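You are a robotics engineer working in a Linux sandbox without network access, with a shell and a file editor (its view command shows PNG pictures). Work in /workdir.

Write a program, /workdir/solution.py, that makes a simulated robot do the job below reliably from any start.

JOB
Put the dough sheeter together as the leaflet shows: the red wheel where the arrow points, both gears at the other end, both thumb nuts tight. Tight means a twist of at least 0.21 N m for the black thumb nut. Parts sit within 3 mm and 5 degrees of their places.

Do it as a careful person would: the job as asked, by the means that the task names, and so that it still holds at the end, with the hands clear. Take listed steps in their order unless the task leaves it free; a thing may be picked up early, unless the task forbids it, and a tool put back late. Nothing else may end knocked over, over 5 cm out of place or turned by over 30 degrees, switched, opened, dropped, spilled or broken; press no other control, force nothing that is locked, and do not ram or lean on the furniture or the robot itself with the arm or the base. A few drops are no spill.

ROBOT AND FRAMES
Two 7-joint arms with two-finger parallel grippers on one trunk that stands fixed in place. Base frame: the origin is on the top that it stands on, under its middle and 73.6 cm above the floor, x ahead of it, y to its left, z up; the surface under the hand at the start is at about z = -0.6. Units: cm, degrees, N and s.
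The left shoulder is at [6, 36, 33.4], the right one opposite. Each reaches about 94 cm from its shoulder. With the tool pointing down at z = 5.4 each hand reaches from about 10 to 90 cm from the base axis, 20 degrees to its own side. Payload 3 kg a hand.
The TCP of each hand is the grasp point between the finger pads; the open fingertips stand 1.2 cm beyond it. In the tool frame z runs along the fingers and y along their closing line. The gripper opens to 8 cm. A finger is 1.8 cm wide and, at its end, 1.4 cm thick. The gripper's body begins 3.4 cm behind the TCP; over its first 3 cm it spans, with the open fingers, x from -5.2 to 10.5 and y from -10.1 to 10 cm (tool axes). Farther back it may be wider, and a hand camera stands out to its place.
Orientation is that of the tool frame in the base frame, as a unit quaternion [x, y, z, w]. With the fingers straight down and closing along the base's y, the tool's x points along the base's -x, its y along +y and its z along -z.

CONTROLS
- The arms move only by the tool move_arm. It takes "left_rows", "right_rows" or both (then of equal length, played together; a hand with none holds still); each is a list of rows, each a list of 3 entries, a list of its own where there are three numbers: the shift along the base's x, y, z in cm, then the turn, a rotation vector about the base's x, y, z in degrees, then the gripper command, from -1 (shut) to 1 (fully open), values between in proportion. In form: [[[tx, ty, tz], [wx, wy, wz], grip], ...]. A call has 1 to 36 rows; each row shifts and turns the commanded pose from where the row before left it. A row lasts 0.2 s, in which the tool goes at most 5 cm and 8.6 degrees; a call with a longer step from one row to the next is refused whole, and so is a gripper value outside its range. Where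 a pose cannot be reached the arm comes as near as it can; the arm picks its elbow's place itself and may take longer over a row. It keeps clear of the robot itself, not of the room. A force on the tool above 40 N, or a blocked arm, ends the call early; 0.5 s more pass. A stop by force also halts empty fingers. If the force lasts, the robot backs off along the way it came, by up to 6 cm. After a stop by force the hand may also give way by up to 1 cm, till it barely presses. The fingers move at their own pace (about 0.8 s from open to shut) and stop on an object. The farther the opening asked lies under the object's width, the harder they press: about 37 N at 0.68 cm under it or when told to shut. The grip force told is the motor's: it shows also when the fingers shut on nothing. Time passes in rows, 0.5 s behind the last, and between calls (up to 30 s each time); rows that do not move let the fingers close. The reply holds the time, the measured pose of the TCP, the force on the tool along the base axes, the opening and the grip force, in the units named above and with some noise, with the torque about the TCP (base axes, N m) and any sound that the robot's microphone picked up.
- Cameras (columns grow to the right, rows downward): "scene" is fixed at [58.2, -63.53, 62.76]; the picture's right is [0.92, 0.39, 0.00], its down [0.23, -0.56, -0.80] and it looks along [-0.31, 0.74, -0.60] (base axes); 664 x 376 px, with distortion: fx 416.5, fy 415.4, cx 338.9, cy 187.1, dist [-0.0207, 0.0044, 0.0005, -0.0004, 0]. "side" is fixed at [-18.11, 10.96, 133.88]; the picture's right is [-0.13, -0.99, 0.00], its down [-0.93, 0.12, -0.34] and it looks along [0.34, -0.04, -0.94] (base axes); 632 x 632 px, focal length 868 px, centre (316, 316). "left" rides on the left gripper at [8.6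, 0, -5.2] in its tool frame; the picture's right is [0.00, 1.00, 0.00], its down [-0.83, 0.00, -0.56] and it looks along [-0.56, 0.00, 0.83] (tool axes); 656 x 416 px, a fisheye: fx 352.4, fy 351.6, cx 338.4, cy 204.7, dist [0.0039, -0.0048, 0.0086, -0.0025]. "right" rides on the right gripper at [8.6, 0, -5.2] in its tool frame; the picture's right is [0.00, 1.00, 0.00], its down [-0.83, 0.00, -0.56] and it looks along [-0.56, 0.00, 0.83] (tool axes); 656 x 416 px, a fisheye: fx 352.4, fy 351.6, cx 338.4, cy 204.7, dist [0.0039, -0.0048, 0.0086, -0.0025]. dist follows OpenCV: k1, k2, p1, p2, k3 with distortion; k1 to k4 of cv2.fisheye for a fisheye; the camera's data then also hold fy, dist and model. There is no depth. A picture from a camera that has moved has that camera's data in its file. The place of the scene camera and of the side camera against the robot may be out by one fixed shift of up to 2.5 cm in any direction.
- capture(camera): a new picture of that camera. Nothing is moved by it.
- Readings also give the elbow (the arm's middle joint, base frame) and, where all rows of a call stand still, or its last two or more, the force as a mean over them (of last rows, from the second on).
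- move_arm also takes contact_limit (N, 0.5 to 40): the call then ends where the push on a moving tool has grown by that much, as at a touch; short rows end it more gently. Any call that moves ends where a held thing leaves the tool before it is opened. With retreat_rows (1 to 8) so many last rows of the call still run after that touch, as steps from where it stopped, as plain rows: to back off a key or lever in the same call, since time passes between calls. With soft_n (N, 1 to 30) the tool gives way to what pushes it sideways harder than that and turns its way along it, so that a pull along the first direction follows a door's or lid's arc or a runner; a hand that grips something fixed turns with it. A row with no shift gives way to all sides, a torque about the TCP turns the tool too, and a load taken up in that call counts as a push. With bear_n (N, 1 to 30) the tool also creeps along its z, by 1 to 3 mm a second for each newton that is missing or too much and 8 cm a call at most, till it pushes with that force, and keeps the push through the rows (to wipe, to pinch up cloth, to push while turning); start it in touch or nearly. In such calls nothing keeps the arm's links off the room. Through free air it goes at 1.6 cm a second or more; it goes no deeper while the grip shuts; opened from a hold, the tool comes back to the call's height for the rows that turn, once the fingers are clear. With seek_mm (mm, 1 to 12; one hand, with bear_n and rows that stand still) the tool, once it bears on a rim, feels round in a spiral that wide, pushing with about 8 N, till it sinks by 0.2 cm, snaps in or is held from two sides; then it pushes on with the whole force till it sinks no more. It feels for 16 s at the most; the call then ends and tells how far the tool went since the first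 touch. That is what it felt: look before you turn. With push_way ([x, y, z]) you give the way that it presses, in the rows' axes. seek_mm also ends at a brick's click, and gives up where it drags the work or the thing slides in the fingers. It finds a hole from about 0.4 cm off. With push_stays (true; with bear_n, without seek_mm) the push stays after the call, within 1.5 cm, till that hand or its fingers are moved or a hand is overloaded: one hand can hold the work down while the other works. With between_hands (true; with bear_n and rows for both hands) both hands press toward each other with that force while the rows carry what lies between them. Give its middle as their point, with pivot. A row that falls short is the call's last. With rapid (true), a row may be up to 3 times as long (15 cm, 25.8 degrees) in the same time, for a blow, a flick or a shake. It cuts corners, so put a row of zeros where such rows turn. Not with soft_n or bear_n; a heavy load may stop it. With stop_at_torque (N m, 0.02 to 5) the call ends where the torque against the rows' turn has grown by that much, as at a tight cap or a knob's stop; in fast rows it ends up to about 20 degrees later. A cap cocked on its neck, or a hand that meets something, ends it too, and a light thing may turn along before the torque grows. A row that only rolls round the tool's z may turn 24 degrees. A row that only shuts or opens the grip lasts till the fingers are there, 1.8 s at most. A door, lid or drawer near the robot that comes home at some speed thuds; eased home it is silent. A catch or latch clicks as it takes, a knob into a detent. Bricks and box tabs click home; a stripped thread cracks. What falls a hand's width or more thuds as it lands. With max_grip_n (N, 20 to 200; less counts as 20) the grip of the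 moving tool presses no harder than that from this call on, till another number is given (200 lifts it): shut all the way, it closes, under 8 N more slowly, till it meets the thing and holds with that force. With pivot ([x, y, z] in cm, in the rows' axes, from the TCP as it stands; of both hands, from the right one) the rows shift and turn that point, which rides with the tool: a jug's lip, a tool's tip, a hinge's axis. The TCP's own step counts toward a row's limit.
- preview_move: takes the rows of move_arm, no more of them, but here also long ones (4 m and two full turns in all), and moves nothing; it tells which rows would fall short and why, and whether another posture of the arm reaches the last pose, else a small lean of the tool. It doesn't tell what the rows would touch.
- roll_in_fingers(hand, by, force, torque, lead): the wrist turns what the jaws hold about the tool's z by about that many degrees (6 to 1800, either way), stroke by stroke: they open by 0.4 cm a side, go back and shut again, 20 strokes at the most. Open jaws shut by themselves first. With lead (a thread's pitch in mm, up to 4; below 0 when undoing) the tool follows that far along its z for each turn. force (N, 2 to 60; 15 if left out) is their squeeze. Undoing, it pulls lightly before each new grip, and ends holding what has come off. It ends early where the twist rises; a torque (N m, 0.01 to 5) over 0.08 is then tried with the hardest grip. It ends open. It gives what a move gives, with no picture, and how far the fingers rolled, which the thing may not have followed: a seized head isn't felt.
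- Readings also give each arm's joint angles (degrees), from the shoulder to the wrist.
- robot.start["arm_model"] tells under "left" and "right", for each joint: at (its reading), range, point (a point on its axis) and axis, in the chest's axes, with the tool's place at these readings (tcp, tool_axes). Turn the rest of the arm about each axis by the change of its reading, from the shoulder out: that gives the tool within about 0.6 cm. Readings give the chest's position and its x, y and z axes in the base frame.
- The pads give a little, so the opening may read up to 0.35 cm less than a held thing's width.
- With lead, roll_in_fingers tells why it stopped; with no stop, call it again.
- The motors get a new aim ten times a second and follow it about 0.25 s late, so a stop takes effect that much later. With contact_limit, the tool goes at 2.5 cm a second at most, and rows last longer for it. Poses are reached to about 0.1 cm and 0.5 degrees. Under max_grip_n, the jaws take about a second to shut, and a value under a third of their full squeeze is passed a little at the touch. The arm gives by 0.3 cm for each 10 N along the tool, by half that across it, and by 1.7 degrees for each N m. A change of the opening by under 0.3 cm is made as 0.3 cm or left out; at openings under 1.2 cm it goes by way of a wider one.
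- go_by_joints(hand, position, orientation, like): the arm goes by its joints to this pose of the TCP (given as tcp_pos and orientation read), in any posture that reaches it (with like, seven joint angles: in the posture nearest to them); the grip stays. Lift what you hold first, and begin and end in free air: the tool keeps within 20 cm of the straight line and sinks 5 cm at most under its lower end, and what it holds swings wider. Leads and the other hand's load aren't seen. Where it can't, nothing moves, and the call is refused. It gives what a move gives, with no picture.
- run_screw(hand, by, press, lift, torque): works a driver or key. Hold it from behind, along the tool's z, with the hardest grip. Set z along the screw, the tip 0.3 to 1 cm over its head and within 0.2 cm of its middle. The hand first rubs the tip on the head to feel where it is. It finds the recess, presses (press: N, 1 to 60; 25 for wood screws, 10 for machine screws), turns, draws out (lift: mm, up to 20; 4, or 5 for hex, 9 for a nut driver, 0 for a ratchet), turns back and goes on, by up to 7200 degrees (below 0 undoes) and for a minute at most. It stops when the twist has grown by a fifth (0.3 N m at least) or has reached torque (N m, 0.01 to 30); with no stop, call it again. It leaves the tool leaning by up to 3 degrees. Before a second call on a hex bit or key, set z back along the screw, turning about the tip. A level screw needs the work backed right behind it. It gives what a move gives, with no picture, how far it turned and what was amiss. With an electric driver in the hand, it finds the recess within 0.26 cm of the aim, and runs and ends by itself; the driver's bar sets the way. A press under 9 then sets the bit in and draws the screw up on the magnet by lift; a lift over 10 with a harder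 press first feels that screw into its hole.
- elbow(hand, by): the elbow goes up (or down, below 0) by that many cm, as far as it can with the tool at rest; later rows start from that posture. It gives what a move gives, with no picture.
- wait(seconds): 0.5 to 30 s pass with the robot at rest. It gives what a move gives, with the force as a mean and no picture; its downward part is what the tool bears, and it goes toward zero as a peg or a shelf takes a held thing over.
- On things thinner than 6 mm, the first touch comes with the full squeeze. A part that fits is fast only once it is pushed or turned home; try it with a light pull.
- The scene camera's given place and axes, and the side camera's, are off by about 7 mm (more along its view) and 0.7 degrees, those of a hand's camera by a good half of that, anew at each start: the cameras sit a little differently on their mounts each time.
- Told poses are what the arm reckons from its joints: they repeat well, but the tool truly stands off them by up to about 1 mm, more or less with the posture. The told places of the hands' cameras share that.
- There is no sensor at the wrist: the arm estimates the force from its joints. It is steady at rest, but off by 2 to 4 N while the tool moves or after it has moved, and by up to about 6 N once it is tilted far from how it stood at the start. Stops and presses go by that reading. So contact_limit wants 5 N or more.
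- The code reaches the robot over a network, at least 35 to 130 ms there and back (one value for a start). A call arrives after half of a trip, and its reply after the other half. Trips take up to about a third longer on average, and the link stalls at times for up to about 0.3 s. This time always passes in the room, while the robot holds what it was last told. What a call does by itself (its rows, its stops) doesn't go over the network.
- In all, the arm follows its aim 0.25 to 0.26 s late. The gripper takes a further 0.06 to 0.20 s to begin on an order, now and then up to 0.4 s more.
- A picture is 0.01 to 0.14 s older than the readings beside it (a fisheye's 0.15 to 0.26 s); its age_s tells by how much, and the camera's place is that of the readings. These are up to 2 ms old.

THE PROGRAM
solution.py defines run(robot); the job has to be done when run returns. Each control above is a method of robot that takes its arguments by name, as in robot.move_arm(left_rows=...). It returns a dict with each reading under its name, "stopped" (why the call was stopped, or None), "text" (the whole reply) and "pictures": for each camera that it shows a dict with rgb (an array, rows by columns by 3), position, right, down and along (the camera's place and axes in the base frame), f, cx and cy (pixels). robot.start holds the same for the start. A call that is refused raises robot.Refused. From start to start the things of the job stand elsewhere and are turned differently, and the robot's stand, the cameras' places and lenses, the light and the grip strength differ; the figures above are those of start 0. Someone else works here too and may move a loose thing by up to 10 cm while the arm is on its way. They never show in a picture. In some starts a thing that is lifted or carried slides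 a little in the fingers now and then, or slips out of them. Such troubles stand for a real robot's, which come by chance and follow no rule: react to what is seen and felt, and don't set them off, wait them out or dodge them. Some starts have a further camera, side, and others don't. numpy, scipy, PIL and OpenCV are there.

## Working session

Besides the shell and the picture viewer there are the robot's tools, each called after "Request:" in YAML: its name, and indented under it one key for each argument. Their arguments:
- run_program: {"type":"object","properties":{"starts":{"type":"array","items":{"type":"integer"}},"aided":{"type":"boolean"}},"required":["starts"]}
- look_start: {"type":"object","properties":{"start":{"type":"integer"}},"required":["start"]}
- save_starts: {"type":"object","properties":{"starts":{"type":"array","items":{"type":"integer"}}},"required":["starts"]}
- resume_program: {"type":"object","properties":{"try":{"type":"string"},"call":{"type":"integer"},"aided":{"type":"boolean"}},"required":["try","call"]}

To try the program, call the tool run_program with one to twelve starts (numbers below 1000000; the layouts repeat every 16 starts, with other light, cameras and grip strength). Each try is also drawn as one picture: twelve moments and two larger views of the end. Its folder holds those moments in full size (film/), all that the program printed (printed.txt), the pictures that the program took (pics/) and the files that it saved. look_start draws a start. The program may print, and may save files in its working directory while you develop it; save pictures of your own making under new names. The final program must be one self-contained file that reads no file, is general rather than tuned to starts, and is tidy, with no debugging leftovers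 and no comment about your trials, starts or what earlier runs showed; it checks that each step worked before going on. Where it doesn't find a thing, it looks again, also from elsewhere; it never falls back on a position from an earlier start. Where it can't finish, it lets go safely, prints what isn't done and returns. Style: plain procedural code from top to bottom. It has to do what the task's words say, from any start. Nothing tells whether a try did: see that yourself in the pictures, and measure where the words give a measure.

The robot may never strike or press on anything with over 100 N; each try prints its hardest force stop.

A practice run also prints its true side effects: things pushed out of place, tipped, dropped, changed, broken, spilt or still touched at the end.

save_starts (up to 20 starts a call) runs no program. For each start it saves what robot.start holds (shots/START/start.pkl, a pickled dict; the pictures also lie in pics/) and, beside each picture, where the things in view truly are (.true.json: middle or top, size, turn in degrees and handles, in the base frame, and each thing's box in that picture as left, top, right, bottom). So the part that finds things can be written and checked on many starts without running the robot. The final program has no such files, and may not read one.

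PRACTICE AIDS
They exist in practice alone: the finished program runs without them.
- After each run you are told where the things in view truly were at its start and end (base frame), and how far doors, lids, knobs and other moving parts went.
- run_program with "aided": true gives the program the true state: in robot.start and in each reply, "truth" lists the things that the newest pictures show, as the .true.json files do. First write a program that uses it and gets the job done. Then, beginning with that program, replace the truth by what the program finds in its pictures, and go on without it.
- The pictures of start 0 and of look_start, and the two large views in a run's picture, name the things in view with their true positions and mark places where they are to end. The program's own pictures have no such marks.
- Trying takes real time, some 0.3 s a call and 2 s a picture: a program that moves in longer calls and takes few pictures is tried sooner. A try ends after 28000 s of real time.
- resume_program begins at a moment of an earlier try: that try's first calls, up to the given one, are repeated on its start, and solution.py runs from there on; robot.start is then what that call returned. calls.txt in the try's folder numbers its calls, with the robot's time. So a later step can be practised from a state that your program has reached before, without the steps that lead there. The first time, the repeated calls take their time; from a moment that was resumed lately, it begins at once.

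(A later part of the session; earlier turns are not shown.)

```bash
cd /workdir && cat src/h_parts.py src/i_sight.py
```

```text
# ---------------------------------------------------------------- finding the loose parts

def leanings(tilts, count):
    return [turn(turn(Z, 360 * index / count)[:, 0], tilt) for tilt in tilts for index in range(count if tilt % 180 else 1)]


def spun(axes, yaws):
    return [turn(Z, yaw) @ one for one in axes for yaw in yaws]


# For each kind: how many there are, its colour patches as seen from above and their heights over the table,
# the level of the patches in the model, how far its seeds may be off, and the attitudes it may lie in.
ROLLER_PATCHES = [('steel', 0, 5.5, 1.4, 0.4), ('brass', 7.4, 0.9, 0.7, 0), ('brass', -7.4, 0.9, 0.7, 0)]
ROLLER_ATTITUDES = spun([turn(Y, pitch) for pitch in range(-20, 21, 5)], (-4, 0, 4))
KINDS = {
    'wheel roller': {'count': 1, 'seeds': 3, 'sure': 0.36, 'patches': ROLLER_PATCHES + [('red', 9.3, 0.5, 2.4, 0)] * 2, 'heights': (3, 5),
                     'level': 0, 'span': (1, 1, 1.25), 'yaws': range(0, 360, 6), 'attitudes': ROLLER_ATTITUDES},
    'plain roller': {'count': 1, 'seeds': 3, 'sure': 0.36, 'patches': ROLLER_PATCHES + [('white', -9.1, 0.4, 1.6, 0)], 'heights': (2.5, 5),
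                     'level': 0, 'span': (1, 1, 1.25), 'yaws': range(0, 360, 6), 'attitudes': ROLLER_ATTITUDES},
    'bridge': {'count': 1, 'seeds': 4, 'sure': 0.48, 'patches': [('green', 0, 8, 2.5, 0.5)], 'heights': (1, 2.5), 'level': 0.5,
               'span': (1, 1, 1.25), 'yaws': range(0, 180, 6),
               'attitudes': spun(leanings((0, 7, 14), 8) + [turn(X, roll) for roll in (90, 140, 220, 270)], (-2, 2))},
    'plate': {'count': 2, 'seeds': 8, 'sure': 0.48, 'patches': [('white', 0, 5, 2.4, 0.7)], 'heights': (1,), 'level': 0.5,
              'span': (0.75, 0.75, 1.25), 'yaws': range(0, 180, 6),
              'attitudes': spun(leanings((0, 10), 8) + [turn(X, roll) for roll in (90, 180, 270)], (-2, 2))},
    'block': {'count': 4, 'seeds': 12, 'sure': 0.45, 'patches': [('brass', 0, 0.7, 0.7, 0.7)], 'heights': (1.7,), 'level': 0,
              'span': (0.5, 0.5, 0.75), 'yaws': [0],
              'attitudes': spun([np.eye(3), turn(X, 90), turn(Y, 90)], range(0, 180, 15))
              + spun(leanings((28,), 6), range(0, 180, 20))},
    'nut': {'count': 2, 'seeds': 30, 'sure': 0.48, 'patches': [('black', 0, 1.0, 1.0, 0.8)], 'heights': (1.7,), 'level': 0.2,
            'span': (0.5, 0.5, 0.75), 'yaws': [0], 'attitudes': leanings((0, 22, 45, 90, 140, 180), 10)},
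}


def colour_match(job, views, thing, at):
    """How well the pictures show a thing's colours at a pose; None where they don't show the place."""
    found = []
    for view in views:
        seen = inverse(camera_of(job, view)) @ at
        screens = screens_in(job, view, screening(job, view, thing))
        for colour, x, length, width, _ in KINDS[thing['kind']]['patches']:
            spots = [(x + a * length, b * width, KINDS[thing['kind']]['level']) for a in (-0.8, -0.3, 0.3, 0.8) for b in (-0.7, 0.7)]
            points = apply(seen, np.array(spots) * thing['scale'])
            pixels = project(view['lens'], points)
            good = (points[:, 2] > 1) & (pixels > 2).all(1) & (pixels < np.array(view['rgb'].shape[1::-1]) - 3).all(1)
            for solids, screen_seen, scale in screens:
                back = inverse(screen_seen)
                good &= ~hidden(solids, back[:3, 3] / scale, apply(back, points) / scale)
            found.extend(sample(colour_share(job, view, colour), pixels[None])[0, good])
    return np.mean(found) if len(found) >= 5 else None


def pin_down(job, views, thing, poses, span, tries):
    """Searches the poses for the one that fits the views; gives the thing that pose, and returns its worth."""
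    best = 0, thing['pose']
    for guess in best_poses(job, views[:4], thing, poses, span, tries):
        at, share = fit_thing(job, views, thing, guess)
        sunk = table_height(job) - thing_points(thing, at)[:, 2].min()
        if sunk > 0.3:
            at, share = fit_thing(job, views, thing, shifted(at, Z * (sunk - 0.1)), (1, 1, 0.001, 0.01, 0.01, 15))
        match = colour_match(job, views, thing, at)
        if match is not None:
            # Shade and glint can spoil the colours, so they count for less where the edges fit well.
            best = max(best, (share * np.sqrt(max(match, 0.8 * ramp(share, 0.45, 0.6))), at), key=lambda pair: pair[0])
    thing['pose'] = best[1]
    return best[0]


def overlaps(thing, other):
    """Whether a thing's middle lies in or right at another thing."""
    middle = apply(inverse(other['pose']) @ thing['pose'], [Z * KINDS[thing['kind']]['level']]) / other['scale']
    return inside_distance(other['model']['solids'], middle)[0] < (0.4 if other['kind'] in KINDS else -0.5 if other is FEET else -0.2)


def nut_holes(job, views, height, known, region):
    """Seeds for nuts that don't stand out from a dark ground: black discs with a darker middle."""
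    maps = from_above(job, views, ['black', 'grain'], table_height(job) + height + 0.5, known)
    radius = np.hypot(*(np.indices((11, 11)) - 5)) * CELL / job['frame']['scale']
    hole, disc = (cells / cells.sum() for cells in (radius < 0.4, (radius > 0.55) & (radius < 1.2)))
    holes = 20 * cv2.filter2D(maps['grain'], -1, disc - hole) * cv2.filter2D(maps['black'], -1, disc) ** 3
    return [(*peak, height) for peak in map_peaks({'holes': holes}, [('holes', 0, 0.1, 0.1, 0)], [0], 5, 2, region)]


def candidates(job, views, kind, region, wanted, lift):
    """Things of a kind that the views show apart from the known things, on the table or so much over it; the likeliest first."""
    facts, peaks, found = KINDS[kind], [], []
    colours = sorted({patch[0] for patch in facts['patches']})
    known = [thing for thing in lying_things(job) if not lift or thing['kind'] == kind]
    for height in np.add(facts['heights'], lift):
        maps = from_above(job, views, colours, table_height(job) + height, known)
        peaks += [(*peak, height) for peak in map_peaks(maps, facts['patches'], facts['yaws'], facts['seeds'], 3, region)]
    if kind == 'nut':
        peaks += [peak for height in (1, 2) for peak in nut_holes(job, views, height + lift, known, region)]
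    for strength, place, yaw, height in sorted(peaks, key=lambda peak: -peak[0]):
        sure = [thing for thing in found if thing['worth'] > facts['sure']]
        if len(sure) >= wanted or strength < 0.1:
            break
        at = pose((*place, table_height(job) + height - facts['level']), turn(Z, yaw))
        thing = make_thing(kind, at, job['frame']['scale'])
        near = best_views(job, views, thing, 6)
        if near and not any(overlaps(thing, other) for other in sure + [FEET]):
            poses = [at @ pose(axes=axes) for axes in facts['attitudes']]
            worth = pin_down(job, near, thing, poses, facts['span'], 3)
            witnesses = sum(colour_match(job, [view], thing, thing['pose']) is not None for view in near)
            thing['worth'] = worth * min(1, 0.4 + strength) * min(1, 0.25 + 0.2 * witnesses)
            thing['witnesses'] = witnesses
            thing['strength'] = strength
            found.append(thing)
    kept = []
    for thing in sorted(found, key=lambda thing: -thing['worth']):
        if thing['worth'] > 0.25 and not any(overlaps(thing, other) for other in kept + lying_things(job) + [FEET]):
            kept.append(thing)
    return kept


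# ---------------------------------------------------------------- close looks

SIDES = np.array([turn(Z, bearing) @ turn(Y, lean)[:, 2] for lean in (12, 34, 50) for bearing in range(0, 360, 30)])
# Where a hand's camera looks from and at to see its half of the table.
SURVEY = [((42, 14, 42), (30, 6, 0)), ((24, 12, 42), (36, 2, 0)), ((22, 22, 42), (13, 16, 0)),
          ((28, 38, 42), (26, 46, 0)), ((44, 38, 42), (48, 46, 0)), ((44, 22, 42), (56, 24, 0))]


def size_of(thing):
    return np.linalg.norm(model_points(thing['model']), axis=1).max() * thing['scale']


def look_at(job, hand, thing, earlier, span):
    """A picture of a thing from a side that shows it well and differs from the earlier views, or None."""
    scene, points = surroundings(job, hand), thinned(thing_points(thing), size_of(thing) / 2)
    middle = (points.min(0) + points.max(0)) / 2
    eyes, here = middle + span * SIDES, tool_now(job, hand) @ job['mounts'][hand]
    cost = 0.4 * np.linalg.norm(eyes - here[:3, 3], axis=1) + 60 * np.abs(SIDES[:, 2] - 0.83)
    for view in earlier:
        cost += 90 * np.maximum(0, 1.05 - np.linalg.norm(SIDES - unit(camera_of(job, view)[:3, 3] - middle), axis=1))
    others = [other for other in lying_things(job, [thing]) if distance(other['pose'], pose(middle)) < span + size_of(other)]
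    for index, eye in enumerate(eyes):
        backs = [(other, inverse(other['pose'])) for other in others]
        cost[index] += 120 * np.mean(np.any([np.zeros(len(points))] + [
            hidden(other['model']['solids'], apply(back, eye) / other['scale'], apply(back, points + 0.4 * Z) / other['scale'])
            for other, back in backs], 0))
    for steepest, count in ((25, 4), (50, 14), (70, len(eyes))):
        for eye in eyes[np.argsort(cost)[:count]]:
            view = look_from(job, hand, eye, middle, scene, steepest)
            if view:
                return view
    return None


def look_round(job, hand, thing, count, span, earlier=()):
    """The earlier views of a thing and so many more."""
    take_turn(job, hand)
    views = list(earlier)
    for _ in range(count):
        views += filter(None, [look_at(job, hand, thing, views, span)])
    return views


def survey(job, spread=0):
    """Pictures of the whole table from both hands."""
    views = []
    for hand, side in (('right', -1), ('left', 1)):
        take_turn(job, hand)
        scene = surroundings(job, hand)
        for eye, target in SURVEY:
            eye = np.multiply(eye, (1, side, 1)) + job['chance'].uniform(-spread, spread, 3)
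            views += filter(None, [look_from(job, hand, eye, np.multiply(target, (1, side, 1)), scene)])
    return views


def level_out(thing):
    """Turns a roller's z upwards, and takes a part that lies all but flat to lie flat."""
    axes = thing['pose'][:3, :3]
    upright = max([a * axis for axis in axes.T for a in SIGNS], key=lambda way: way[2])
    if 'roller' in thing['kind']:
        across = unit(np.cross(Z, axes[:, 0]))
        axes = np.c_[axes[:, 0], across, np.cross(axes[:, 0], across)]
    elif np.radians(slant(upright)) * size_of(thing) < 0.12:
        axes = turn(np.cross(upright, Z) + 1e-9, slant(upright)) @ axes
    thing['pose'] = pose(thing['pose'][:3, 3], axes)


def forget(job, thing):
    job['things'] = [other for other in job['things'] if other is not thing]


def loose_parts(job, kind=None):
    return [thing for thing in lying_things(job) if thing['kind'] in KINDS and not thing['placed']
            and kind in (None, thing['kind'])]


def search_region(job):
    return on_table(job, 1) & (GRID[..., 0] > -3) & ~footprint(job['leaflet'], 1)


def missing(job, kind):
    return KINDS[kind]['count'] - sum(thing['kind'] == kind for thing in job['things'])


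def add_parts(job, views, kind, region, least=0.25, lift=0):
    """Takes up the missing parts of a kind that the views show in a region."""
    found = candidates(job, views, kind, region, missing(job, kind), lift) if missing(job, kind) else []
    for thing in found:
        thing['worth'] -= 0.1 * sum(np.linalg.norm(place - thing['pose'][:3, 3]) < 1.5 for place in job['vain'])
        debug('candidate', kind, thing['pose'][:3, 3], round(thing['worth'], 2), round(slant(thing['pose'][:3, 2])))
    for thing in sorted(found, key=lambda thing: -thing['worth'])[:missing(job, kind)]:
        if thing['worth'] > least:
            level_out(thing)
            job['things'].append(thing)


def look_for(job, kind, place=None):
    """Looks for missing parts: round a place where one was, all over the table, and on the frame."""
    views, wanted, sure = [], missing(job, kind) - 1, KINDS[kind]['sure']
    if place is not None:
        spot = make_thing('spot', pose((*place[:2], table_height(job) + 2)), 1.0, MODELS['block'])
        views += look_round(job, hands_for(job, place)[0], spot, 4, 34)
        add_parts(job, views, kind, search_region(job) & (np.linalg.norm(GRID - place[:2], axis=-1) < 22), 0.8 * sure)
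    if missing(job, kind) > wanted:
        views += survey(job, 4)
        add_parts(job, views, kind, search_region(job), 0.75 * sure)
    if missing(job, kind) > wanted:
        near = [view for hand in HANDS for view in look_round(job, hand, job['frame'], 4, 25)]
        for lift in (0, 1, 4.5, 6, 7.5, 10, 11.5, 13, 14.5):
            add_parts(job, near, kind, footprint(job['frame'], 1), 0.85 * sure, lift)
        add_parts(job, views + near, kind, search_region(job), 0.2)


def find_again(job, thing):
    forget(job, thing)
    look_for(job, thing['kind'], thing['pose'][:3, 3])


def inspect(job, thing):
    """Pins a part down from nearby, and sees that its neighbours have not moved; tells whether the part is there."""
    hand, span = hands_for(job, thing['pose'][:3, 3])[0], 21 + size_of(thing) / 2
    views = look_round(job, hand, thing, 2, span) or look_round(job, OTHER[hand], thing, 2, span)
    facts, start = KINDS[thing['kind']], thing['pose']
    poses = [pose(start[:3, 3], axes @ start[:3, :3]) for axes in spun([np.eye(3)], range(-6, 7, 3))]
    worth = pin_down(job, views, thing, poses, (1, 1, 1), 2) if views else 0
    if views and (worth < facts['sure'] + 0.1 or size_of(thing) < 3):
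        views = look_round(job, views[0]['hand'], thing, int(worth < facts['sure']), span, views)
        poses = [thing['pose']] + [pose(start[:3, 3], turn(Z, heading(start[:3, 0])) @ axes) for axes in facts['attitudes']]
        worth = pin_down(job, views, thing, poses, (1, 1, 1), 5)
    level_out(thing)
    debug('inspect', thing['kind'], [view['name'] for view in views], round(worth, 2), thing['pose'][:3, 3], thing['pose'][:3, 3] - start[:3, 3], thing['pose'][2, :3])
    thing['worth'] = worth
    if worth < 0.7 * facts['sure']:
        job['vain'].append(start[:3, 3])
        return False
    for other in neighbours(job, thing, 16):
        match = colour_match(job, views, other, other['pose'])
        debug('  neighbour', other['kind'], other['pose'][:2, 3], match and round(match, 2))
        if match is not None and match < 0.15 and fit_thing(job, views, other, other['pose'], (0.3, 0.3, 0.3, 3, 3, 3))[1] < 0.33:
            find_again(job, other)
    return True


def seated(job, hand, thing):
    """Looks whether a part sits at its place. If not, it counts as a loose part where it is seen."""
    goal, views = thing['pose'], []

    def off(at):
        return np.linalg.norm(thing_points(thing, at) - thing_points(thing, goal), axis=1).max()

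    for _ in range(2):
        views = look_round(job, hand, thing, 2, 20, views)
        at, share = fit_thing(job, views, thing, goal, (0.15, 0.15, 0.4, 2, 2, 2))
        debug('seated', [view['name'] for view in views], round(share, 2), at[:3, 3] - goal[:3, 3], round(off(at), 2))
        if share > 0.42 and off(at) < 0.3:
            break
    else:
        poses = [pose(goal[:3, 3] + 1.5 * Z, axes @ goal[:3, :3]) for axes in leanings((0, 6, 12), 8)]
        for guess in best_poses(job, views, thing, poses, (0.5, 0.5, 1.75), 4):
            other, other_share = fit_thing(job, views, thing, guess)
            at, share = max((at, share), (other, other_share - 0.06), key=lambda fit: fit[1])
        debug('seated?', round(share, 2), at[:3, 3] - goal[:3, 3], round(off(at), 2))
    thing['placed'] = share > 0.3 and off(at) < 0.45
    if not thing['placed']:
        thing['pose'] = at
    return thing['placed']


def read_arrow(job, views):
    """How many more views show the red arrow on the frame's base pointing along the frame's x than against it."""
    frame, votes = job['frame'], 0
    spots = np.stack(np.meshgrid(np.arange(-2.2, 2.21, 0.05), np.arange(-0.9, 0.91, 0.05)), -1)
    x, y = np.moveaxis(np.abs(spots[6:-6, 6:-6]), -1, 0)
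    arrow = np.where(spots[6:-6, 6:-6, 0] < 0.45, y < 0.17, y < 0.45 * (1.6 - x) / 1.15).astype(np.float32)
    for side in SIGNS:
        points = np.dstack([spots + (0, side * 7.45), np.full(spots.shape[:2], BASE_TOP + 0.05)])
        for view in views:
            seen = inverse(camera_of(job, view)) @ frame['pose']
            if not hidden(frame['model']['solids'], inverse(seen)[:3, 3] / frame['scale'], points[18, ::8]).any():
                red = sample(tints(view['rgb'])[..., 0], project(view['lens'], apply(seen, points * frame['scale'])))
                back, ahead = (cv2.matchTemplate(red, arrow[:, ::a].copy(), cv2.TM_CCOEFF_NORMED).max() for a in SIGNS)
                debug('arrow', side, round(back, 2), round(ahead, 2))
                votes += ramp(max(back, ahead), 0.6, 0.75) * np.clip((ahead - back) / 0.08, -1, 1)
    return votes
```

```bash
cd /workdir && cat src/i_a_grips.py
```

```text
# ---------------------------------------------------------------- planning grips

# The leaflet's steps: what is fitted, its name, and its place in the frame.
STEPS = ([('wheel roller', 'wheel roller', (0, 0, SLOT_FLOOR + 1.02))]
         + [('block', 'lower block', (a * UPRIGHT_X, 0, SLOT_FLOOR + 3.16)) for a in SIGNS]
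         + [('plain roller', 'plain roller', (0, 0, SLOT_FLOOR + 5.3))]
         + [('block', 'upper block', (a * UPRIGHT_X, 0, SLOT_FLOOR + 7.44)) for a in SIGNS]
         + [('bridge', 'bridge', (0, 0, UPRIGHT_TOP))]
         + [('nut', 'thumb nut', (a * UPRIGHT_X, a * STUD_Y, UPRIGHT_TOP + BRIDGE_THICKNESS + 0.75)) for a in SIGNS]
         + [('plate', 'feed plate', (0, a * PIN_Y, PIN_POST_TOP)) for a in SIGNS])
HALF_TURNS = [np.eye(3), turn(Z, 180)]
ROLLS = [turn(X, roll) for roll in range(-45, 46, 15)]
SYMMETRIES = {'wheel roller': ROLLS, 'plain roller': ROLLS, 'bridge': HALF_TURNS, 'plate': HALF_TURNS,
              'block': HALF_TURNS + [turn(X, 180), turn(Y, 180)], 'nut': spun([np.eye(3)], range(0, 360, 20))}
# The faces that a part can be set down on, from the right one to the worst.
FACES = {'block': [[np.eye(3), turn(X, 180)], [turn(axis, 90 * a) for axis in (X, Y) for a in SIGNS]],
         'nut': [[np.eye(3)], [turn(Y, 90 * a) for a in SIGNS], [turn(Y, 180)]],
         'plate': [[np.eye(3)], [turn(Y, 90 * a) for a in SIGNS], [turn(Y, 180)]]}
LEAST_GAP, STEEPEST, HOVER = 0.2, 56, 0.7


def loosened(width, slack=0.7):
    """The opening at which the fingers are clear of a width."""
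    return np.clip(np.add(width, slack), 1.3, 8)


def grip_family(scale, width, closings, spots, offsets, pitches, exact=True):
    """Grips that put a spot of the part at an offset from the TCP; spots and offsets end with a cost."""
    return [{'tool': pose(np.multiply(spot[:3], scale), closing @ turn(Y, pitch)) @ pose((-aside, 0, -depth)),
             'width': width * scale, 'cost': spot[3] + cost, 'exact': exact}
            for closing in closings for spot in spots for aside, depth, cost in offsets for pitch in pitches]


def make_grips(job, kind):
    """The ways to hold a part. With an exact grip it can go to its place; the others only serve to lay it elsewhere."""
    scale = job['frame']['scale']
    across, along = [half @ DOWN for half in HALF_TURNS], [turn(Z, 90 * a) @ DOWN for a in SIGNS]
    middle, pitches, around = [(0, 0, 0, 0)], range(-40, 41, 10), range(-180, 180, 10)
    if 'roller' in kind:
        balance = 0.5 if kind == 'wheel roller' else -0.3
        grips = grip_family(scale, 4.0, across, [(x, 0, 0, 1.5 * abs(x - balance)) for x in np.arange(-4.5, 4.6, 0.75)],
                            [(0, 0, 0)], range(-50, 51, 5))
        if kind == 'wheel roller':
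            grips += grip_family(scale, 1.23, along, [(9.28, 0, 2.4, 25)], [(0, 0, 0)], pitches, False)
    elif kind == 'bridge':
        offsets = [(0, 0.55, 0), (0, 0.9, 1)]
        grips = grip_family(scale, 1.38, across[:1], [(x, 0, 1.75, 1.5 * abs(x)) for x in np.arange(-2.7, 2.8, 0.9)], offsets, pitches)
        grips += grip_family(scale, 6.72, along[:1], [(0, 0, 1.75, 5)], offsets, pitches, False)
        grips += grip_family(scale, 5.88, across[:1], [(x, 0, 0.4, 4 + abs(x)) for x in (-7, -5, 5, 7)], [(0, 1, 0)], pitches, False)
    elif kind == 'plate':
        grips = grip_family(scale, 0.49, along, [(5.415, y, 1.6, abs(y)) for y in (-1.8, -0.9, 0, 0.9, 1.8)],
                            [(0, 0.55, 0), (0, 0.9, 1.5)], pitches)
        grips += grip_family(scale, 5.66, across, [(0, 0, 0.3, 2), (5.3, 0, 1.2, 3)], [(0, 0.5, 0), (0, 1.1, 1)], around, False)
    elif kind == 'nut':
        grips = grip_family(scale, 2.86, across[:1], [(0, 0, 0.2, 0)], [(0, 0.65, 0), (0, 0.95, 2)], [0])
        grips += grip_family(scale, 2.86, across[:1], [(0, 0, 0.1, 0)], [(0, 0.3, 0), (0, 0.65, 0.5), (0, 1, 2)], around, False)
    else:
        offsets = [(aside, depth, 3 * abs(aside) + cost) for aside in (-0.45, 0, 0.45)
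                   for depth, cost in ((0.55, 0), (0.85, 0.3), (1.15, 1.5))]
        grips = grip_family(scale, 2.26, along[:1], middle, offsets, range(-90, 90, 10))
        offsets = [(0, depth, 2 * depth) for depth in (0.55, 1.0, 1.4)]
        grips += grip_family(scale, 2.8, across[:1], middle, offsets, range(-90, 90, 10), False)
        grips += grip_family(scale, 2.2, [turn(X, 90) @ DOWN], middle, offsets, range(-90, 90, 10), False)
    gaps = hand_room(job, model_points(MODELS[kind]) * scale, [grip['tool'] for grip in grips],
                     [grip['width'] + 0.5 for grip in grips])
    return [grip for grip, gap in zip(grips, gaps) if gap > 0.12]


def points_near(scene, place, radius=24):
    return scene['points'][scene['tree'].query_ball_point(place, radius)]


def tool_gaps(job, points, tools, openings):
    """The least gaps between the hand at these poses and the points, the table or the walls."""
    tools = np.asarray(tools)
    tips = np.array([(0.9 * a, b, 1.2) for a, b in CORNERS]) * np.ones((len(tools), 1, 1))
    tips[..., 1] *= np.reshape(openings, (-1, 1)) / 2 + 1.42
    walls = [wall_room(job, corners @ tools[:, :3, :3].transpose(0, 2, 1) + tools[:, None, :3, 3]).min(1)
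             for corners in (job['hand points'], tips)]
    return np.min([hand_room(job, points, tools, openings), walls[0] - 0.3, walls[1] + 0.1], 0)


def shaft_gaps(job, points, tools, openings, back=0.0, least=LEAST_GAP):
    """The same for the whole way in: straight down, and then by so much along the fingers."""
    tools, gaps = np.asarray(tools), np.ones(len(tools))
    openings = np.broadcast_to(openings, len(tools))
    for along, up in [(along, 0) for along in np.arange(0, back + 0.1, 0.8)] + [(back, up) for up in (1, 2, 3.5, 5.5, 8, 11)]:
        left = gaps >= least
        if left.any():
            moved = tools[left]
            moved[:, :3, 3] += up * Z - along * moved[:, :3, 2]
            gaps[left] = np.minimum(gaps[left], tool_gaps(job, points, moved, openings[left]))
    return gaps


def tilt_cost(tool):
    return (slant(-tool[:3, 2]) / 14) ** 2


def strain(scene, tool):
    """What a leaning tool costs, more if it points away from the arm, and a wrist near its end."""
    outward = unit((tool[:3, 3] - scene['arm']['point'][0])[:2]) @ tool[:2, 2]
    return (tilt_cost(tool) + 6 * max(0, outward - 0.25)
            + 0.4 * max(0, abs(bearing_and_roll(scene['arm'], tool)[1] + 45) - 140))


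def ways_in(job, scene, thing, goal, seats, width, spare=0.0):
    """For each seat in the hand, the ways for a part to its place: cost, tool pose, and how far short the hand stops.

    A block slides down the rest of its slot. spare is room for the seat to turn out otherwise.
    """
    points, ways, least = points_near(scene, goal[:3, 3]), [[] for _ in seats], LEAST_GAP - 0.1 + spare / 3
    trials = [(index, goal @ pose(axes=symmetry) @ inverse(seat))
              for index, seat in enumerate(seats) for symmetry in SYMMETRIES[thing['kind']]]
    trials = [(index, tool) for index, tool in trials
              if slant(-tool[:3, 2]) < 48 - 10 * spare and not ('roller' in thing['kind'] and abs(tool[2, 1]) > 0.14)]
    slot = UPRIGHT_TOP * thing['scale'] + table_height(job) - goal[2, 3]
    for short in np.arange(slot - 0.1 - 2 * spare, 0, -0.3).tolist()[::-1] if thing['kind'] == 'block' else [0]:
        if trials:
            gaps = shaft_gaps(job, points, [shifted(tool, Z * short) for _, tool in trials], loosened(width), least=least)
            for (index, tool), gap in zip(trials, gaps):
                if gap >= least:
                    ways[index].append((strain(scene, tool) + short + 1.2 / gap, tool, short))
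            trials = [trial for trial, gap in zip(trials, gaps) if gap < 0.35]
    return [sorted(found, key=lambda way: way[0]) for found in ways]


def grudge(job, tool):
    """What it costs to come back to a grip that has been tried."""
    return sum(cost for old, cost in job['tried'] if distance(tool, old) < 1.5 and angle_between(tool, old) < 25)


def ways_to_take(job, scene, thing, grips):
    """Grips for which the hand has room where the part lies, open and shut, the best first."""
    others = points_near(scene, thing['pose'][:3, 3])
    points = np.concatenate([others, thing_points(thing)])
    trials = [(grip, thing['pose'] @ pose(axes=symmetry) @ grip['tool'])
              for grip in grips for symmetry in SYMMETRIES[thing['kind']]]
    trials = sorted([(grip['cost'] + strain(scene, tool) + grudge(job, tool), grip, tool)
                     for grip, tool in trials if slant(-tool[:3, 2]) < STEEPEST], key=lambda trial: trial[0])
    for first in range(0, len(trials), 100):
        costs, grips, tools = zip(*trials[first:first + 100])
        widths = [grip['width'] for grip in grips]
        options = [(slack, back, loosened(widths, slack)) for slack in (0.7, 1.2, 2.0) for back in (0, 2.4)]
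        gaps = np.minimum([shaft_gaps(job, points, tools, openings, back) for _, back, openings in options],
                          shaft_gaps(job, others, tools, widths))
        extra = (np.where(gaps >= LEAST_GAP, 1.2 / np.maximum(gaps, 0.1), np.inf)
                 + [[1 / slack + back / 2] for slack, back, _ in options])
        for index in np.argsort(costs + extra.min(0))[:np.isfinite(extra.min(0)).sum()]:
            _, back, openings = options[extra[:, index].argmin()]
            yield {'cost': costs[index] + extra[:, index].min(), 'grip': grips[index], 'tool': tools[index],
                   'opening': openings[index], 'back': back}


def pinches(thing, tools, openings):
    """How deep a small part lies between the pads at these poses, and how wide it is there."""
    x, y, z = (tools[:, :3, :3].transpose(0, 2, 1) @ (thinned(thing_points(thing), 0.25).T - tools[:, :3, 3:])).transpose(1, 0, 2)
    depth = np.minimum(1.2 - z, 1.2 - np.abs(x)) * (np.abs(y) < openings[:, None] / 2)
    bite = np.zeros(len(tools))
    for level in np.arange(0.1, 1.01, 0.1):
        inside = depth > level
        width = np.where(inside, y, -9).max(1) - np.where(inside, y, 9).min(1)
        bite += 0.1 * ramp(width / np.ptp(model_points(thing['model']), axis=0)[:2].max() / thing['scale'], 0.45, 0.62)
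    return bite


def leaning_tools(values):
    """Tool poses from rows that begin with a bearing, a pitch and a roll; their places are still to be filled in."""
    tools = np.tile(np.eye(4), (len(values), 1, 1))
    tools[:, :3, :3] = Rotation.from_euler('ZYX', values[:, :3], degrees=True).as_matrix() @ DOWN
    return tools


def overreach(arm, tools):
    """How much too near to the shoulder, or too far from it, the wrist is at these tool poses."""
    spans = np.linalg.norm(tools[:, :3, 3] - 25 * tools[:, :3, 2] - arm['point'][1], axis=1)
    return np.maximum(0, np.abs(spans - 55) - 20)


def best_values(job, judge, low, high):
    """Searches from all bearings for the rows of values that a judge rates highest."""
    chance, low, high = job['chance'], np.r_[-720, low], np.r_[720, high]
    values = chance.uniform(low, high, (24, 100, len(low)))
    values[..., 0] = 15 * (np.arange(24)[:, None] + chance.random((24, 100)))
    values = np.concatenate([rows[np.argsort(-judge(rows)[0])[:2]] for rows in values])
    for kept in np.geomspace(48, 8, 26).astype(int):
        shape = (len(values), 420 // len(values))
        steps = chance.normal(0, np.r_[100, (high - low)[1:]], (*shape, len(low))) * 10 ** chance.uniform(-2, -0.9, (*shape, 1))
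        trials = np.clip(values[:, None] + steps * (np.arange(shape[1]) > 0)[:, None], low, high)
        worth = judge(trials.reshape(-1, len(low)))[0].reshape(shape)
        values = trials[np.arange(shape[0]), worth.argmax(1)][np.argsort(-worth.max(1))[:kept]]
    return values


def cramped_ways(job, scene, thing):
    """Searches all leanings of the hand for some pinch of a small part where no regular grip has room."""
    middle = thing['pose'][:3, 3]
    others, beside = (thinned(points_near(scene, middle, radius), 0.3) for radius in (20, 9))
    points = np.concatenate([others, thinned(thing_points(thing), 0.2)])

    def judge(values):
        tools = leaning_tools(values)
        tools[:, :3, 3] = middle - (tools[:, :3, :3] @ values[:, 3:6, None])[..., 0]
        bite, gaps = pinches(thing, tools, values[:, 6]), shaft_gaps(job, points, tools, values[:, 6], least=0.1)
        for closing in (0.5, 1):
            free = gaps >= 0.1
            openings = values[free, 6] + closing * (2.2 - values[free, 6])
            gaps[free] = np.clip(shaft_gaps(job, beside, tools[free], openings, least=0.1), 0.1, gaps[free])
        worth = (np.minimum(gaps, 0.45) + 0.3 * np.minimum(gaps, 0.7) + np.minimum(bite, 0.55) + 0.3 * bite
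                 - 0.04 * np.abs(values[:, 4]) - (values[:, 1] / 140) ** 2 - (values[:, 2] / 60) ** 2
                 - 0.05 * overreach(scene['arm'], tools) - [grudge(job, tool) / 40 for tool in tools])
        return worth, tools, bite, gaps

    found = best_values(job, judge, (-55, -25, -0.8, -2.5, 0.3, 3), (55, 25, 0.8, 2.5, 2.2, 8))
    for values, worth, tool, bite, gap in zip(found, *judge(found)):
        debug('cramped', round(worth, 2), round(bite, 2), round(gap, 2), values.round(1))
        if bite > 0.35 and gap > max(0.12, 0.5 - 0.05 * thing['tries']):
            yield {'cost': -worth, 'tool': tool, 'opening': values[6], 'back': 0, 'aside': values[4], 'grip': {
                'tool': inverse(thing['pose']) @ tool @ pose(values[4] * Y), 'width': 2.6 * thing['scale'], 'exact': False}}


def free_height(scene, tool, cover, least):
    """How far over a pose the hand, with what it holds, is in free air, or else has the most room."""
    heights = np.arange(least, 24, 1.5)
    rooms = scene['tree'].query(apply(tool, cover) + heights[:, None, None] * Z, distance_upper_bound=2.4)[0].min(1)
    return heights[np.argmax(np.minimum(rooms, 3) - 0.03 * heights)]


def posture_over(job, hand, scene, tool, height, aside=0.0):
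    """A posture over a tool pose from which the arm can go straight down to it, or None."""
    above = shifted(tool, Z * height + aside)
    for joints, _ in clear_postures(job, hand, [above], scene, 1.0, with_hand=False):
        way = follow(job['arms'][hand], joints, between(above, shifted(tool, -Z * 0.3)))
        if way is not None and arm_room(job, hand, way, scene, with_hand=False).min() > 0.6:
            return joints
    return None


def stretch(job, hand, places):
    """How far places are from an arm's handiest distance."""
    return np.abs(np.linalg.norm(places[..., :2] - job['arms'][hand]['point'][0, :2], axis=-1) - 52)


def hands_for(job, place):
    return sorted(HANDS, key=lambda hand: stretch(job, hand, place) - 4 * (hand == job['busy']))


def planning_scene(job, hand, without):
    """The surroundings as they will be once the other arm has made way."""
    other, arm = OTHER[hand], job['arms'][OTHER[hand]]
    at = tool_at(arm, PARKED)
    parked = {other + '_joint angles': PARKED, other + '_tcp_pos': at[:3, 3],
              other + '_orientation': Rotation.from_matrix(at[:3, :3]).as_quat()}
    return surroundings({**job, 'reply': {**job['reply'], **parked}}, hand, without)


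def plan_take(job, hand, scene, thing, ways, can_finish):
    """The first of the ways to take a part that the arm reaches and can go on from."""
    tried = []
    for way in ways:
        if any(angle_between(way['tool'], old) < 7 and distance(way['tool'], old) < 1 for old in tried):
            continue
        cover = np.concatenate([scene['cover'], thinned(thing_points(thing, inverse(way['grip']['tool'])), 1)])
        height = free_height(scene, way['tool'], cover, 7.5)
        joints = posture_over(job, hand, scene, way['tool'], height, -way['back'] * way['tool'][:3, 2])
        if joints is None:
            tried.append(way['tool'])
        elif can_finish(way['grip']):
            return {**way, 'hand': hand, 'joints': joints, 'height': height}
    return None


def plan_fitting(job, thing, goal, without=()):
    """A way to take a part so that it can go straight to its place, or None."""
    grips = [grip for grip in job['grips'][thing['kind']] if grip['exact']]
    plans = []
    for hand in hands_for(job, thing['pose'][:3, 3]):
        scene = planning_scene(job, hand, [thing, *without])
        ways = ways_in(job, scene, thing, goal, [inverse(grip['tool']) for grip in grips], grips[0]['width'], 0.3)
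        usable = [{**grip, 'cost': grip['cost'] + found[0][0], 'ways': found} for grip, found in zip(grips, ways) if found]
        plan = plan_take(job, hand, scene, thing, ways_to_take(job, scene, thing, usable), lambda grip: any(
            posture_over(job, hand, scene, tool, 11) is not None for _, tool, _ in grip['ways'][:4]))
        if plan:
            plans.append(plan)
            if plan['cost'] < 11:
                break
    return min(plans, key=lambda plan: plan['cost'], default=None)


def lying_rank(thing):
    """How many quarter turns a part is from lying on its right face."""
    levels = FACES.get(thing['kind'], [[np.eye(3)]])
    return int(np.argmax([max(face[2] @ thing['pose'][2, :3] for face in faces) for faces in levels]))


def ways_to_rest(job, thing, seat, width):
    """How a part that sits so in the hand can be laid on the open table: cost, rank of the face, and the part's pose."""
    faces = [[turn(Y, -5) @ roll for roll in ROLLS]] if thing['kind'] == 'wheel roller' else [ROLLS]
    ways = []
    for rank, level in enumerate(FACES.get(thing['kind'], faces if 'roller' in thing['kind'] else [[np.eye(3)]])):
        for face in level:
            for ease in (0, -7, 7, -14, 14) if thing['kind'] in ('block', 'nut') else (0,):
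                at = pose(axes=face @ turn(seat[1, :3], ease))
                at[:3, 3] = 35, 0, table_height(job) - thing_points(thing, at)[:, 2].min()
                tool = at @ inverse(seat)
                if slant(-tool[:3, 2]) < STEEPEST and tool_gaps(job, np.zeros((0, 3)), [tool], width + 1)[0] > 0.1:
                    ways.append((40 * rank + abs(ease) + tilt_cost(tool) / 2, rank, at))
                    break
    return sorted(ways, key=lambda way: way[0])


def plan_laying_down(job, hand, scene, thing, seat, width):
    """A free spot for a part, best one that both arms reach: the part's pose, the tool's, and a posture over it; or None."""
    heights = scene['points'][:, 2] - table_height(job)
    low, tall = (cKDTree(scene['points'][(heights > least) & (heights < 22), :2], balanced_tree=False) for least in (-1, 3.5))
    spots = GRID[::8, ::8][(on_table(job, 9) & (GRID[..., 0] > 15))[::8, ::8]]
    room, walls = low.query(spots)[0], wall_room(job, np.c_[spots, np.full(len(spots), 50)])
    cost = (np.maximum(0, 13 - np.minimum(tall.query(spots)[0], walls - 2)) + np.maximum(0, 6 - room) + 100 * (room < 3)
            + 0.04 * np.linalg.norm(spots - thing['pose'][:2, 3], axis=1) + 0.3 * np.maximum(0, 24 - spots[:, 0])
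            + sum(0.5 * np.maximum(0, stretch(job, side, spots) - (15 if side == hand else 19)) for side in HANDS))
    tried = 0
    for _, _, lying in ways_to_rest(job, thing, seat, width)[:2]:
        for spot in spots[np.argsort(cost)[:300]]:
            points = points_near(scene, (*spot, 0), 32)
            poses = [pose((*spot, lying[2, 3]), axes) for axes in spun([lying[:3, :3]], range(0, 360, 30))]
            for at in sorted(poses, key=lambda at: strain(scene, at @ inverse(seat))):
                tool = at @ inverse(seat)
                if (low.query(thinned(thing_points(thing, at), 1)[:, :2])[0].min() > 1.5 and hand_room(job, points, [tool], width + 2)[0] > 0.9
                        and shaft_gaps(job, points, [tool], width + 1, least=0.1)[0] > 0.1):
                    joints, tried = posture_over(job, hand, scene, tool, 8), tried + 1
                    if joints is not None:
                        return {'at': at, 'tool': tool, 'joints': joints, 'height': 8}
                    if tried > 80:
                        return None
    return None


def plan_shifting(job, thing, without=()):
    """A way to take a part so that it can be laid down elsewhere, on a better face if need be; or None."""
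    grips = []
    for grip in job['grips'][thing['kind']]:
        ways = ways_to_rest(job, thing, inverse(grip['tool']), grip['width'])
        if ways and ways[0][1] <= lying_rank(thing):
            grips.append({**grip, 'cost': grip['cost'] + ways[0][0]})
    scenes = {hand: planning_scene(job, hand, [thing, *without]) for hand in hands_for(job, thing['pose'][:3, 3])}
    for cramped in (False, True) if size_of(thing) < 3 else (False,):
        for hand, scene in scenes.items():
            ways = cramped_ways(job, scene, thing) if cramped else ways_to_take(job, scene, thing, grips)
            plan = plan_take(job, hand, scene, thing, ways,
                             lambda grip: plan_laying_down(job, hand, scene, thing, inverse(grip['tool']), grip['width']))
            if plan:
                return plan
    return None


def way_out(job, thing):
    """Where a small part may be drawn to: out between the frame's pin posts, or else towards more room."""
    frame, points = job['frame'], thinned(thing_points(thing), 0.6)
    x, y, _ = apply(inverse(frame['pose']), thing['pose'][:3, 3])
    if abs(x) < UPRIGHT_X and abs(y) < 4.5:
        return frame['pose'][:3, :2] @ (-x, (np.copysign(5.5, y) if abs(x) < 1.3 else np.clip(y, -2.4, 2.4)) - y)
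    others = np.concatenate([thing_points(other) for other in lying_things(job, [thing]) + [FEET]])
    low, tall = (cKDTree(others[others[:, 2] > least, :2]) for least in (max(points[:, 2].min(), 0) + 0.3, 5))

    def room_after(way):
        swept = np.concatenate([points + share * way for share in np.linspace(0.15, 1, 8)])
        end = thing['pose'][:3, 3] + way
        return (min(tall.query(end[:2])[0], wall_room(job, end + 50 * Z)) - 0.5 * min(stretch(job, hand, end) for hand in HANDS)
                + 100 * min(low.query(swept[:, :2])[0].min(), 0.5))

    return max((5 * axes[:, 0] for axes in spun([np.eye(3)], range(0, 360, 15))), key=room_after)


def plan_dragging(job, hand, thing):
    """A way to set a fingertip on a small part that can't be taken and to draw it out, or None."""
    top, way = np.r_[thing['pose'][:2, 3], thing_points(thing)[:, 2].max()], way_out(job, thing)
    scene = planning_scene(job, hand, [thing])
    points = thinned(points_near(scene, top), 0.3)

    def judge(values):
        tools = leaning_tools(values)
        tips = np.array([(0.8 * a, 5.3 * b, 1.2) for a, b in CORNERS]) @ tools[:, :3, :3].transpose(0, 2, 1)
        tools[:, :3, 3] = top + values[:, 3:4] * unit(way) - tips[np.arange(len(tips)), tips[..., 2].argmin(1)]
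        gaps, moved = np.ones(len(tools)), tools.copy()
        for part, up in ((0, 0), (0, HOVER), (0.5, 0), (1, 0)):
            moved[:, :3, 3] = tools[:, :3, 3] + part * values[:, 4:5] * way + up * Z
            gaps = np.minimum(gaps, tool_gaps(job, points, moved, 8))
        free = gaps > 0.1
        gaps[free] = np.clip(shaft_gaps(job, points, moved[free], 8, least=0.1), 0.1, gaps[free])
        worth = (np.minimum(gaps, 0.5) + 0.2 * gaps + 0.35 * values[:, 4] * (gaps > 0.1)
                 - 0.1 * values[:, 3] - 0.4 * np.maximum(0, values[:, 3] - 0.3) - (values[:, 1] / 100) ** 2
                 - 0.03 * np.maximum(0, 5 - np.abs(values[:, 2])) - 0.08 * overreach(scene['arm'], tools)
                 - [grudge(job, tool) / 40 for tool in tools])
        return worth, tools, gaps

    found = best_values(job, judge, (-66, -22, -0.4, 0.3), (66, 22, 1.0 if thing['kind'] == 'nut' else 0.5, 1))
    for values, _, tool, gap in zip(found, *judge(found)):
        debug('dragging', round(gap, 2), values.round(1), way)
        pull = values[4] * way
        height = free_height(scene, shifted(tool, pull), scene['cover'], 7.5)
        joints = posture_over(job, hand, scene, tool, height, pull)
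        if joints is not None and gap > max(0.11, 0.3 - 0.03 * thing['tries']):
            return {'hand': hand, 'joints': joints, 'height': height, 'tool': tool, 'pull': pull}
    return None


def neighbours(job, thing, reach):
    """The other loose parts that come so near to a part, the nearest first."""
    tree = cKDTree(thing_points(thing))
    gaps = [(tree.query(thinned(thing_points(other), 0.5))[0].min(), other) for other in loose_parts(job) if other is not thing]
    return [other for gap, other in sorted(gaps, key=lambda pair: pair[0]) if gap < reach]


def burdens(job, thing):
    """The parts that would be caught if a part were lifted."""
    swept = np.concatenate([thinned(thing_points(thing), 0.4) + Z * height for height in np.arange(0.4, 5, 0.4)])
    return [other for other in neighbours(job, thing, 2) if other['pose'][2, 3] > thing_points(thing)[:, 2].min() + 0.3
            and inside_distance(other['model']['solids'], apply(inverse(other['pose']), swept) / other['scale']).min() < -0.15]


def blockers(job, thing):
    """The parts that leave the hand no room at a part."""
    near = neighbours(job, thing, 8)
    for other in near:
        if plan_shifting(job, thing, [other]):
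            yield other
    if len(near) > 1 and plan_shifting(job, thing, near):
        yield from near


def crowds_the_frame(job, thing):
    """Whether a part lies on the frame's base, or where the fitted rollers would be in the way of the hand."""
    frame = job['frame']
    outside = (np.abs(apply(inverse(frame['pose']), thing_points(thing))[:, :2]) - np.multiply((10, 8.5), frame['scale'])).max(1).min()
    if outside > 8 or thing['kind'] == 'wheel roller':
        return False
    fitted = np.concatenate([thing_points(make_thing(kind, goal_of(job, place), frame['scale']))
                             for kind, _, place in STEPS if 'roller' in kind and kind != thing['kind']])
    if outside < -0.3 or cKDTree(fitted[:, :2]).query(thing_points(thing)[:, :2])[0].min() < 1:
        return True
    points = np.r_[fitted, thing_points(frame)]
    scene = {'points': points, 'tree': cKDTree(points), 'arm': job['arms']['left']}
    return not any(slant(-way['tool'][:3, 2]) < 35 for way in ways_to_take(job, scene, thing, job['grips'][thing['kind']]))
```

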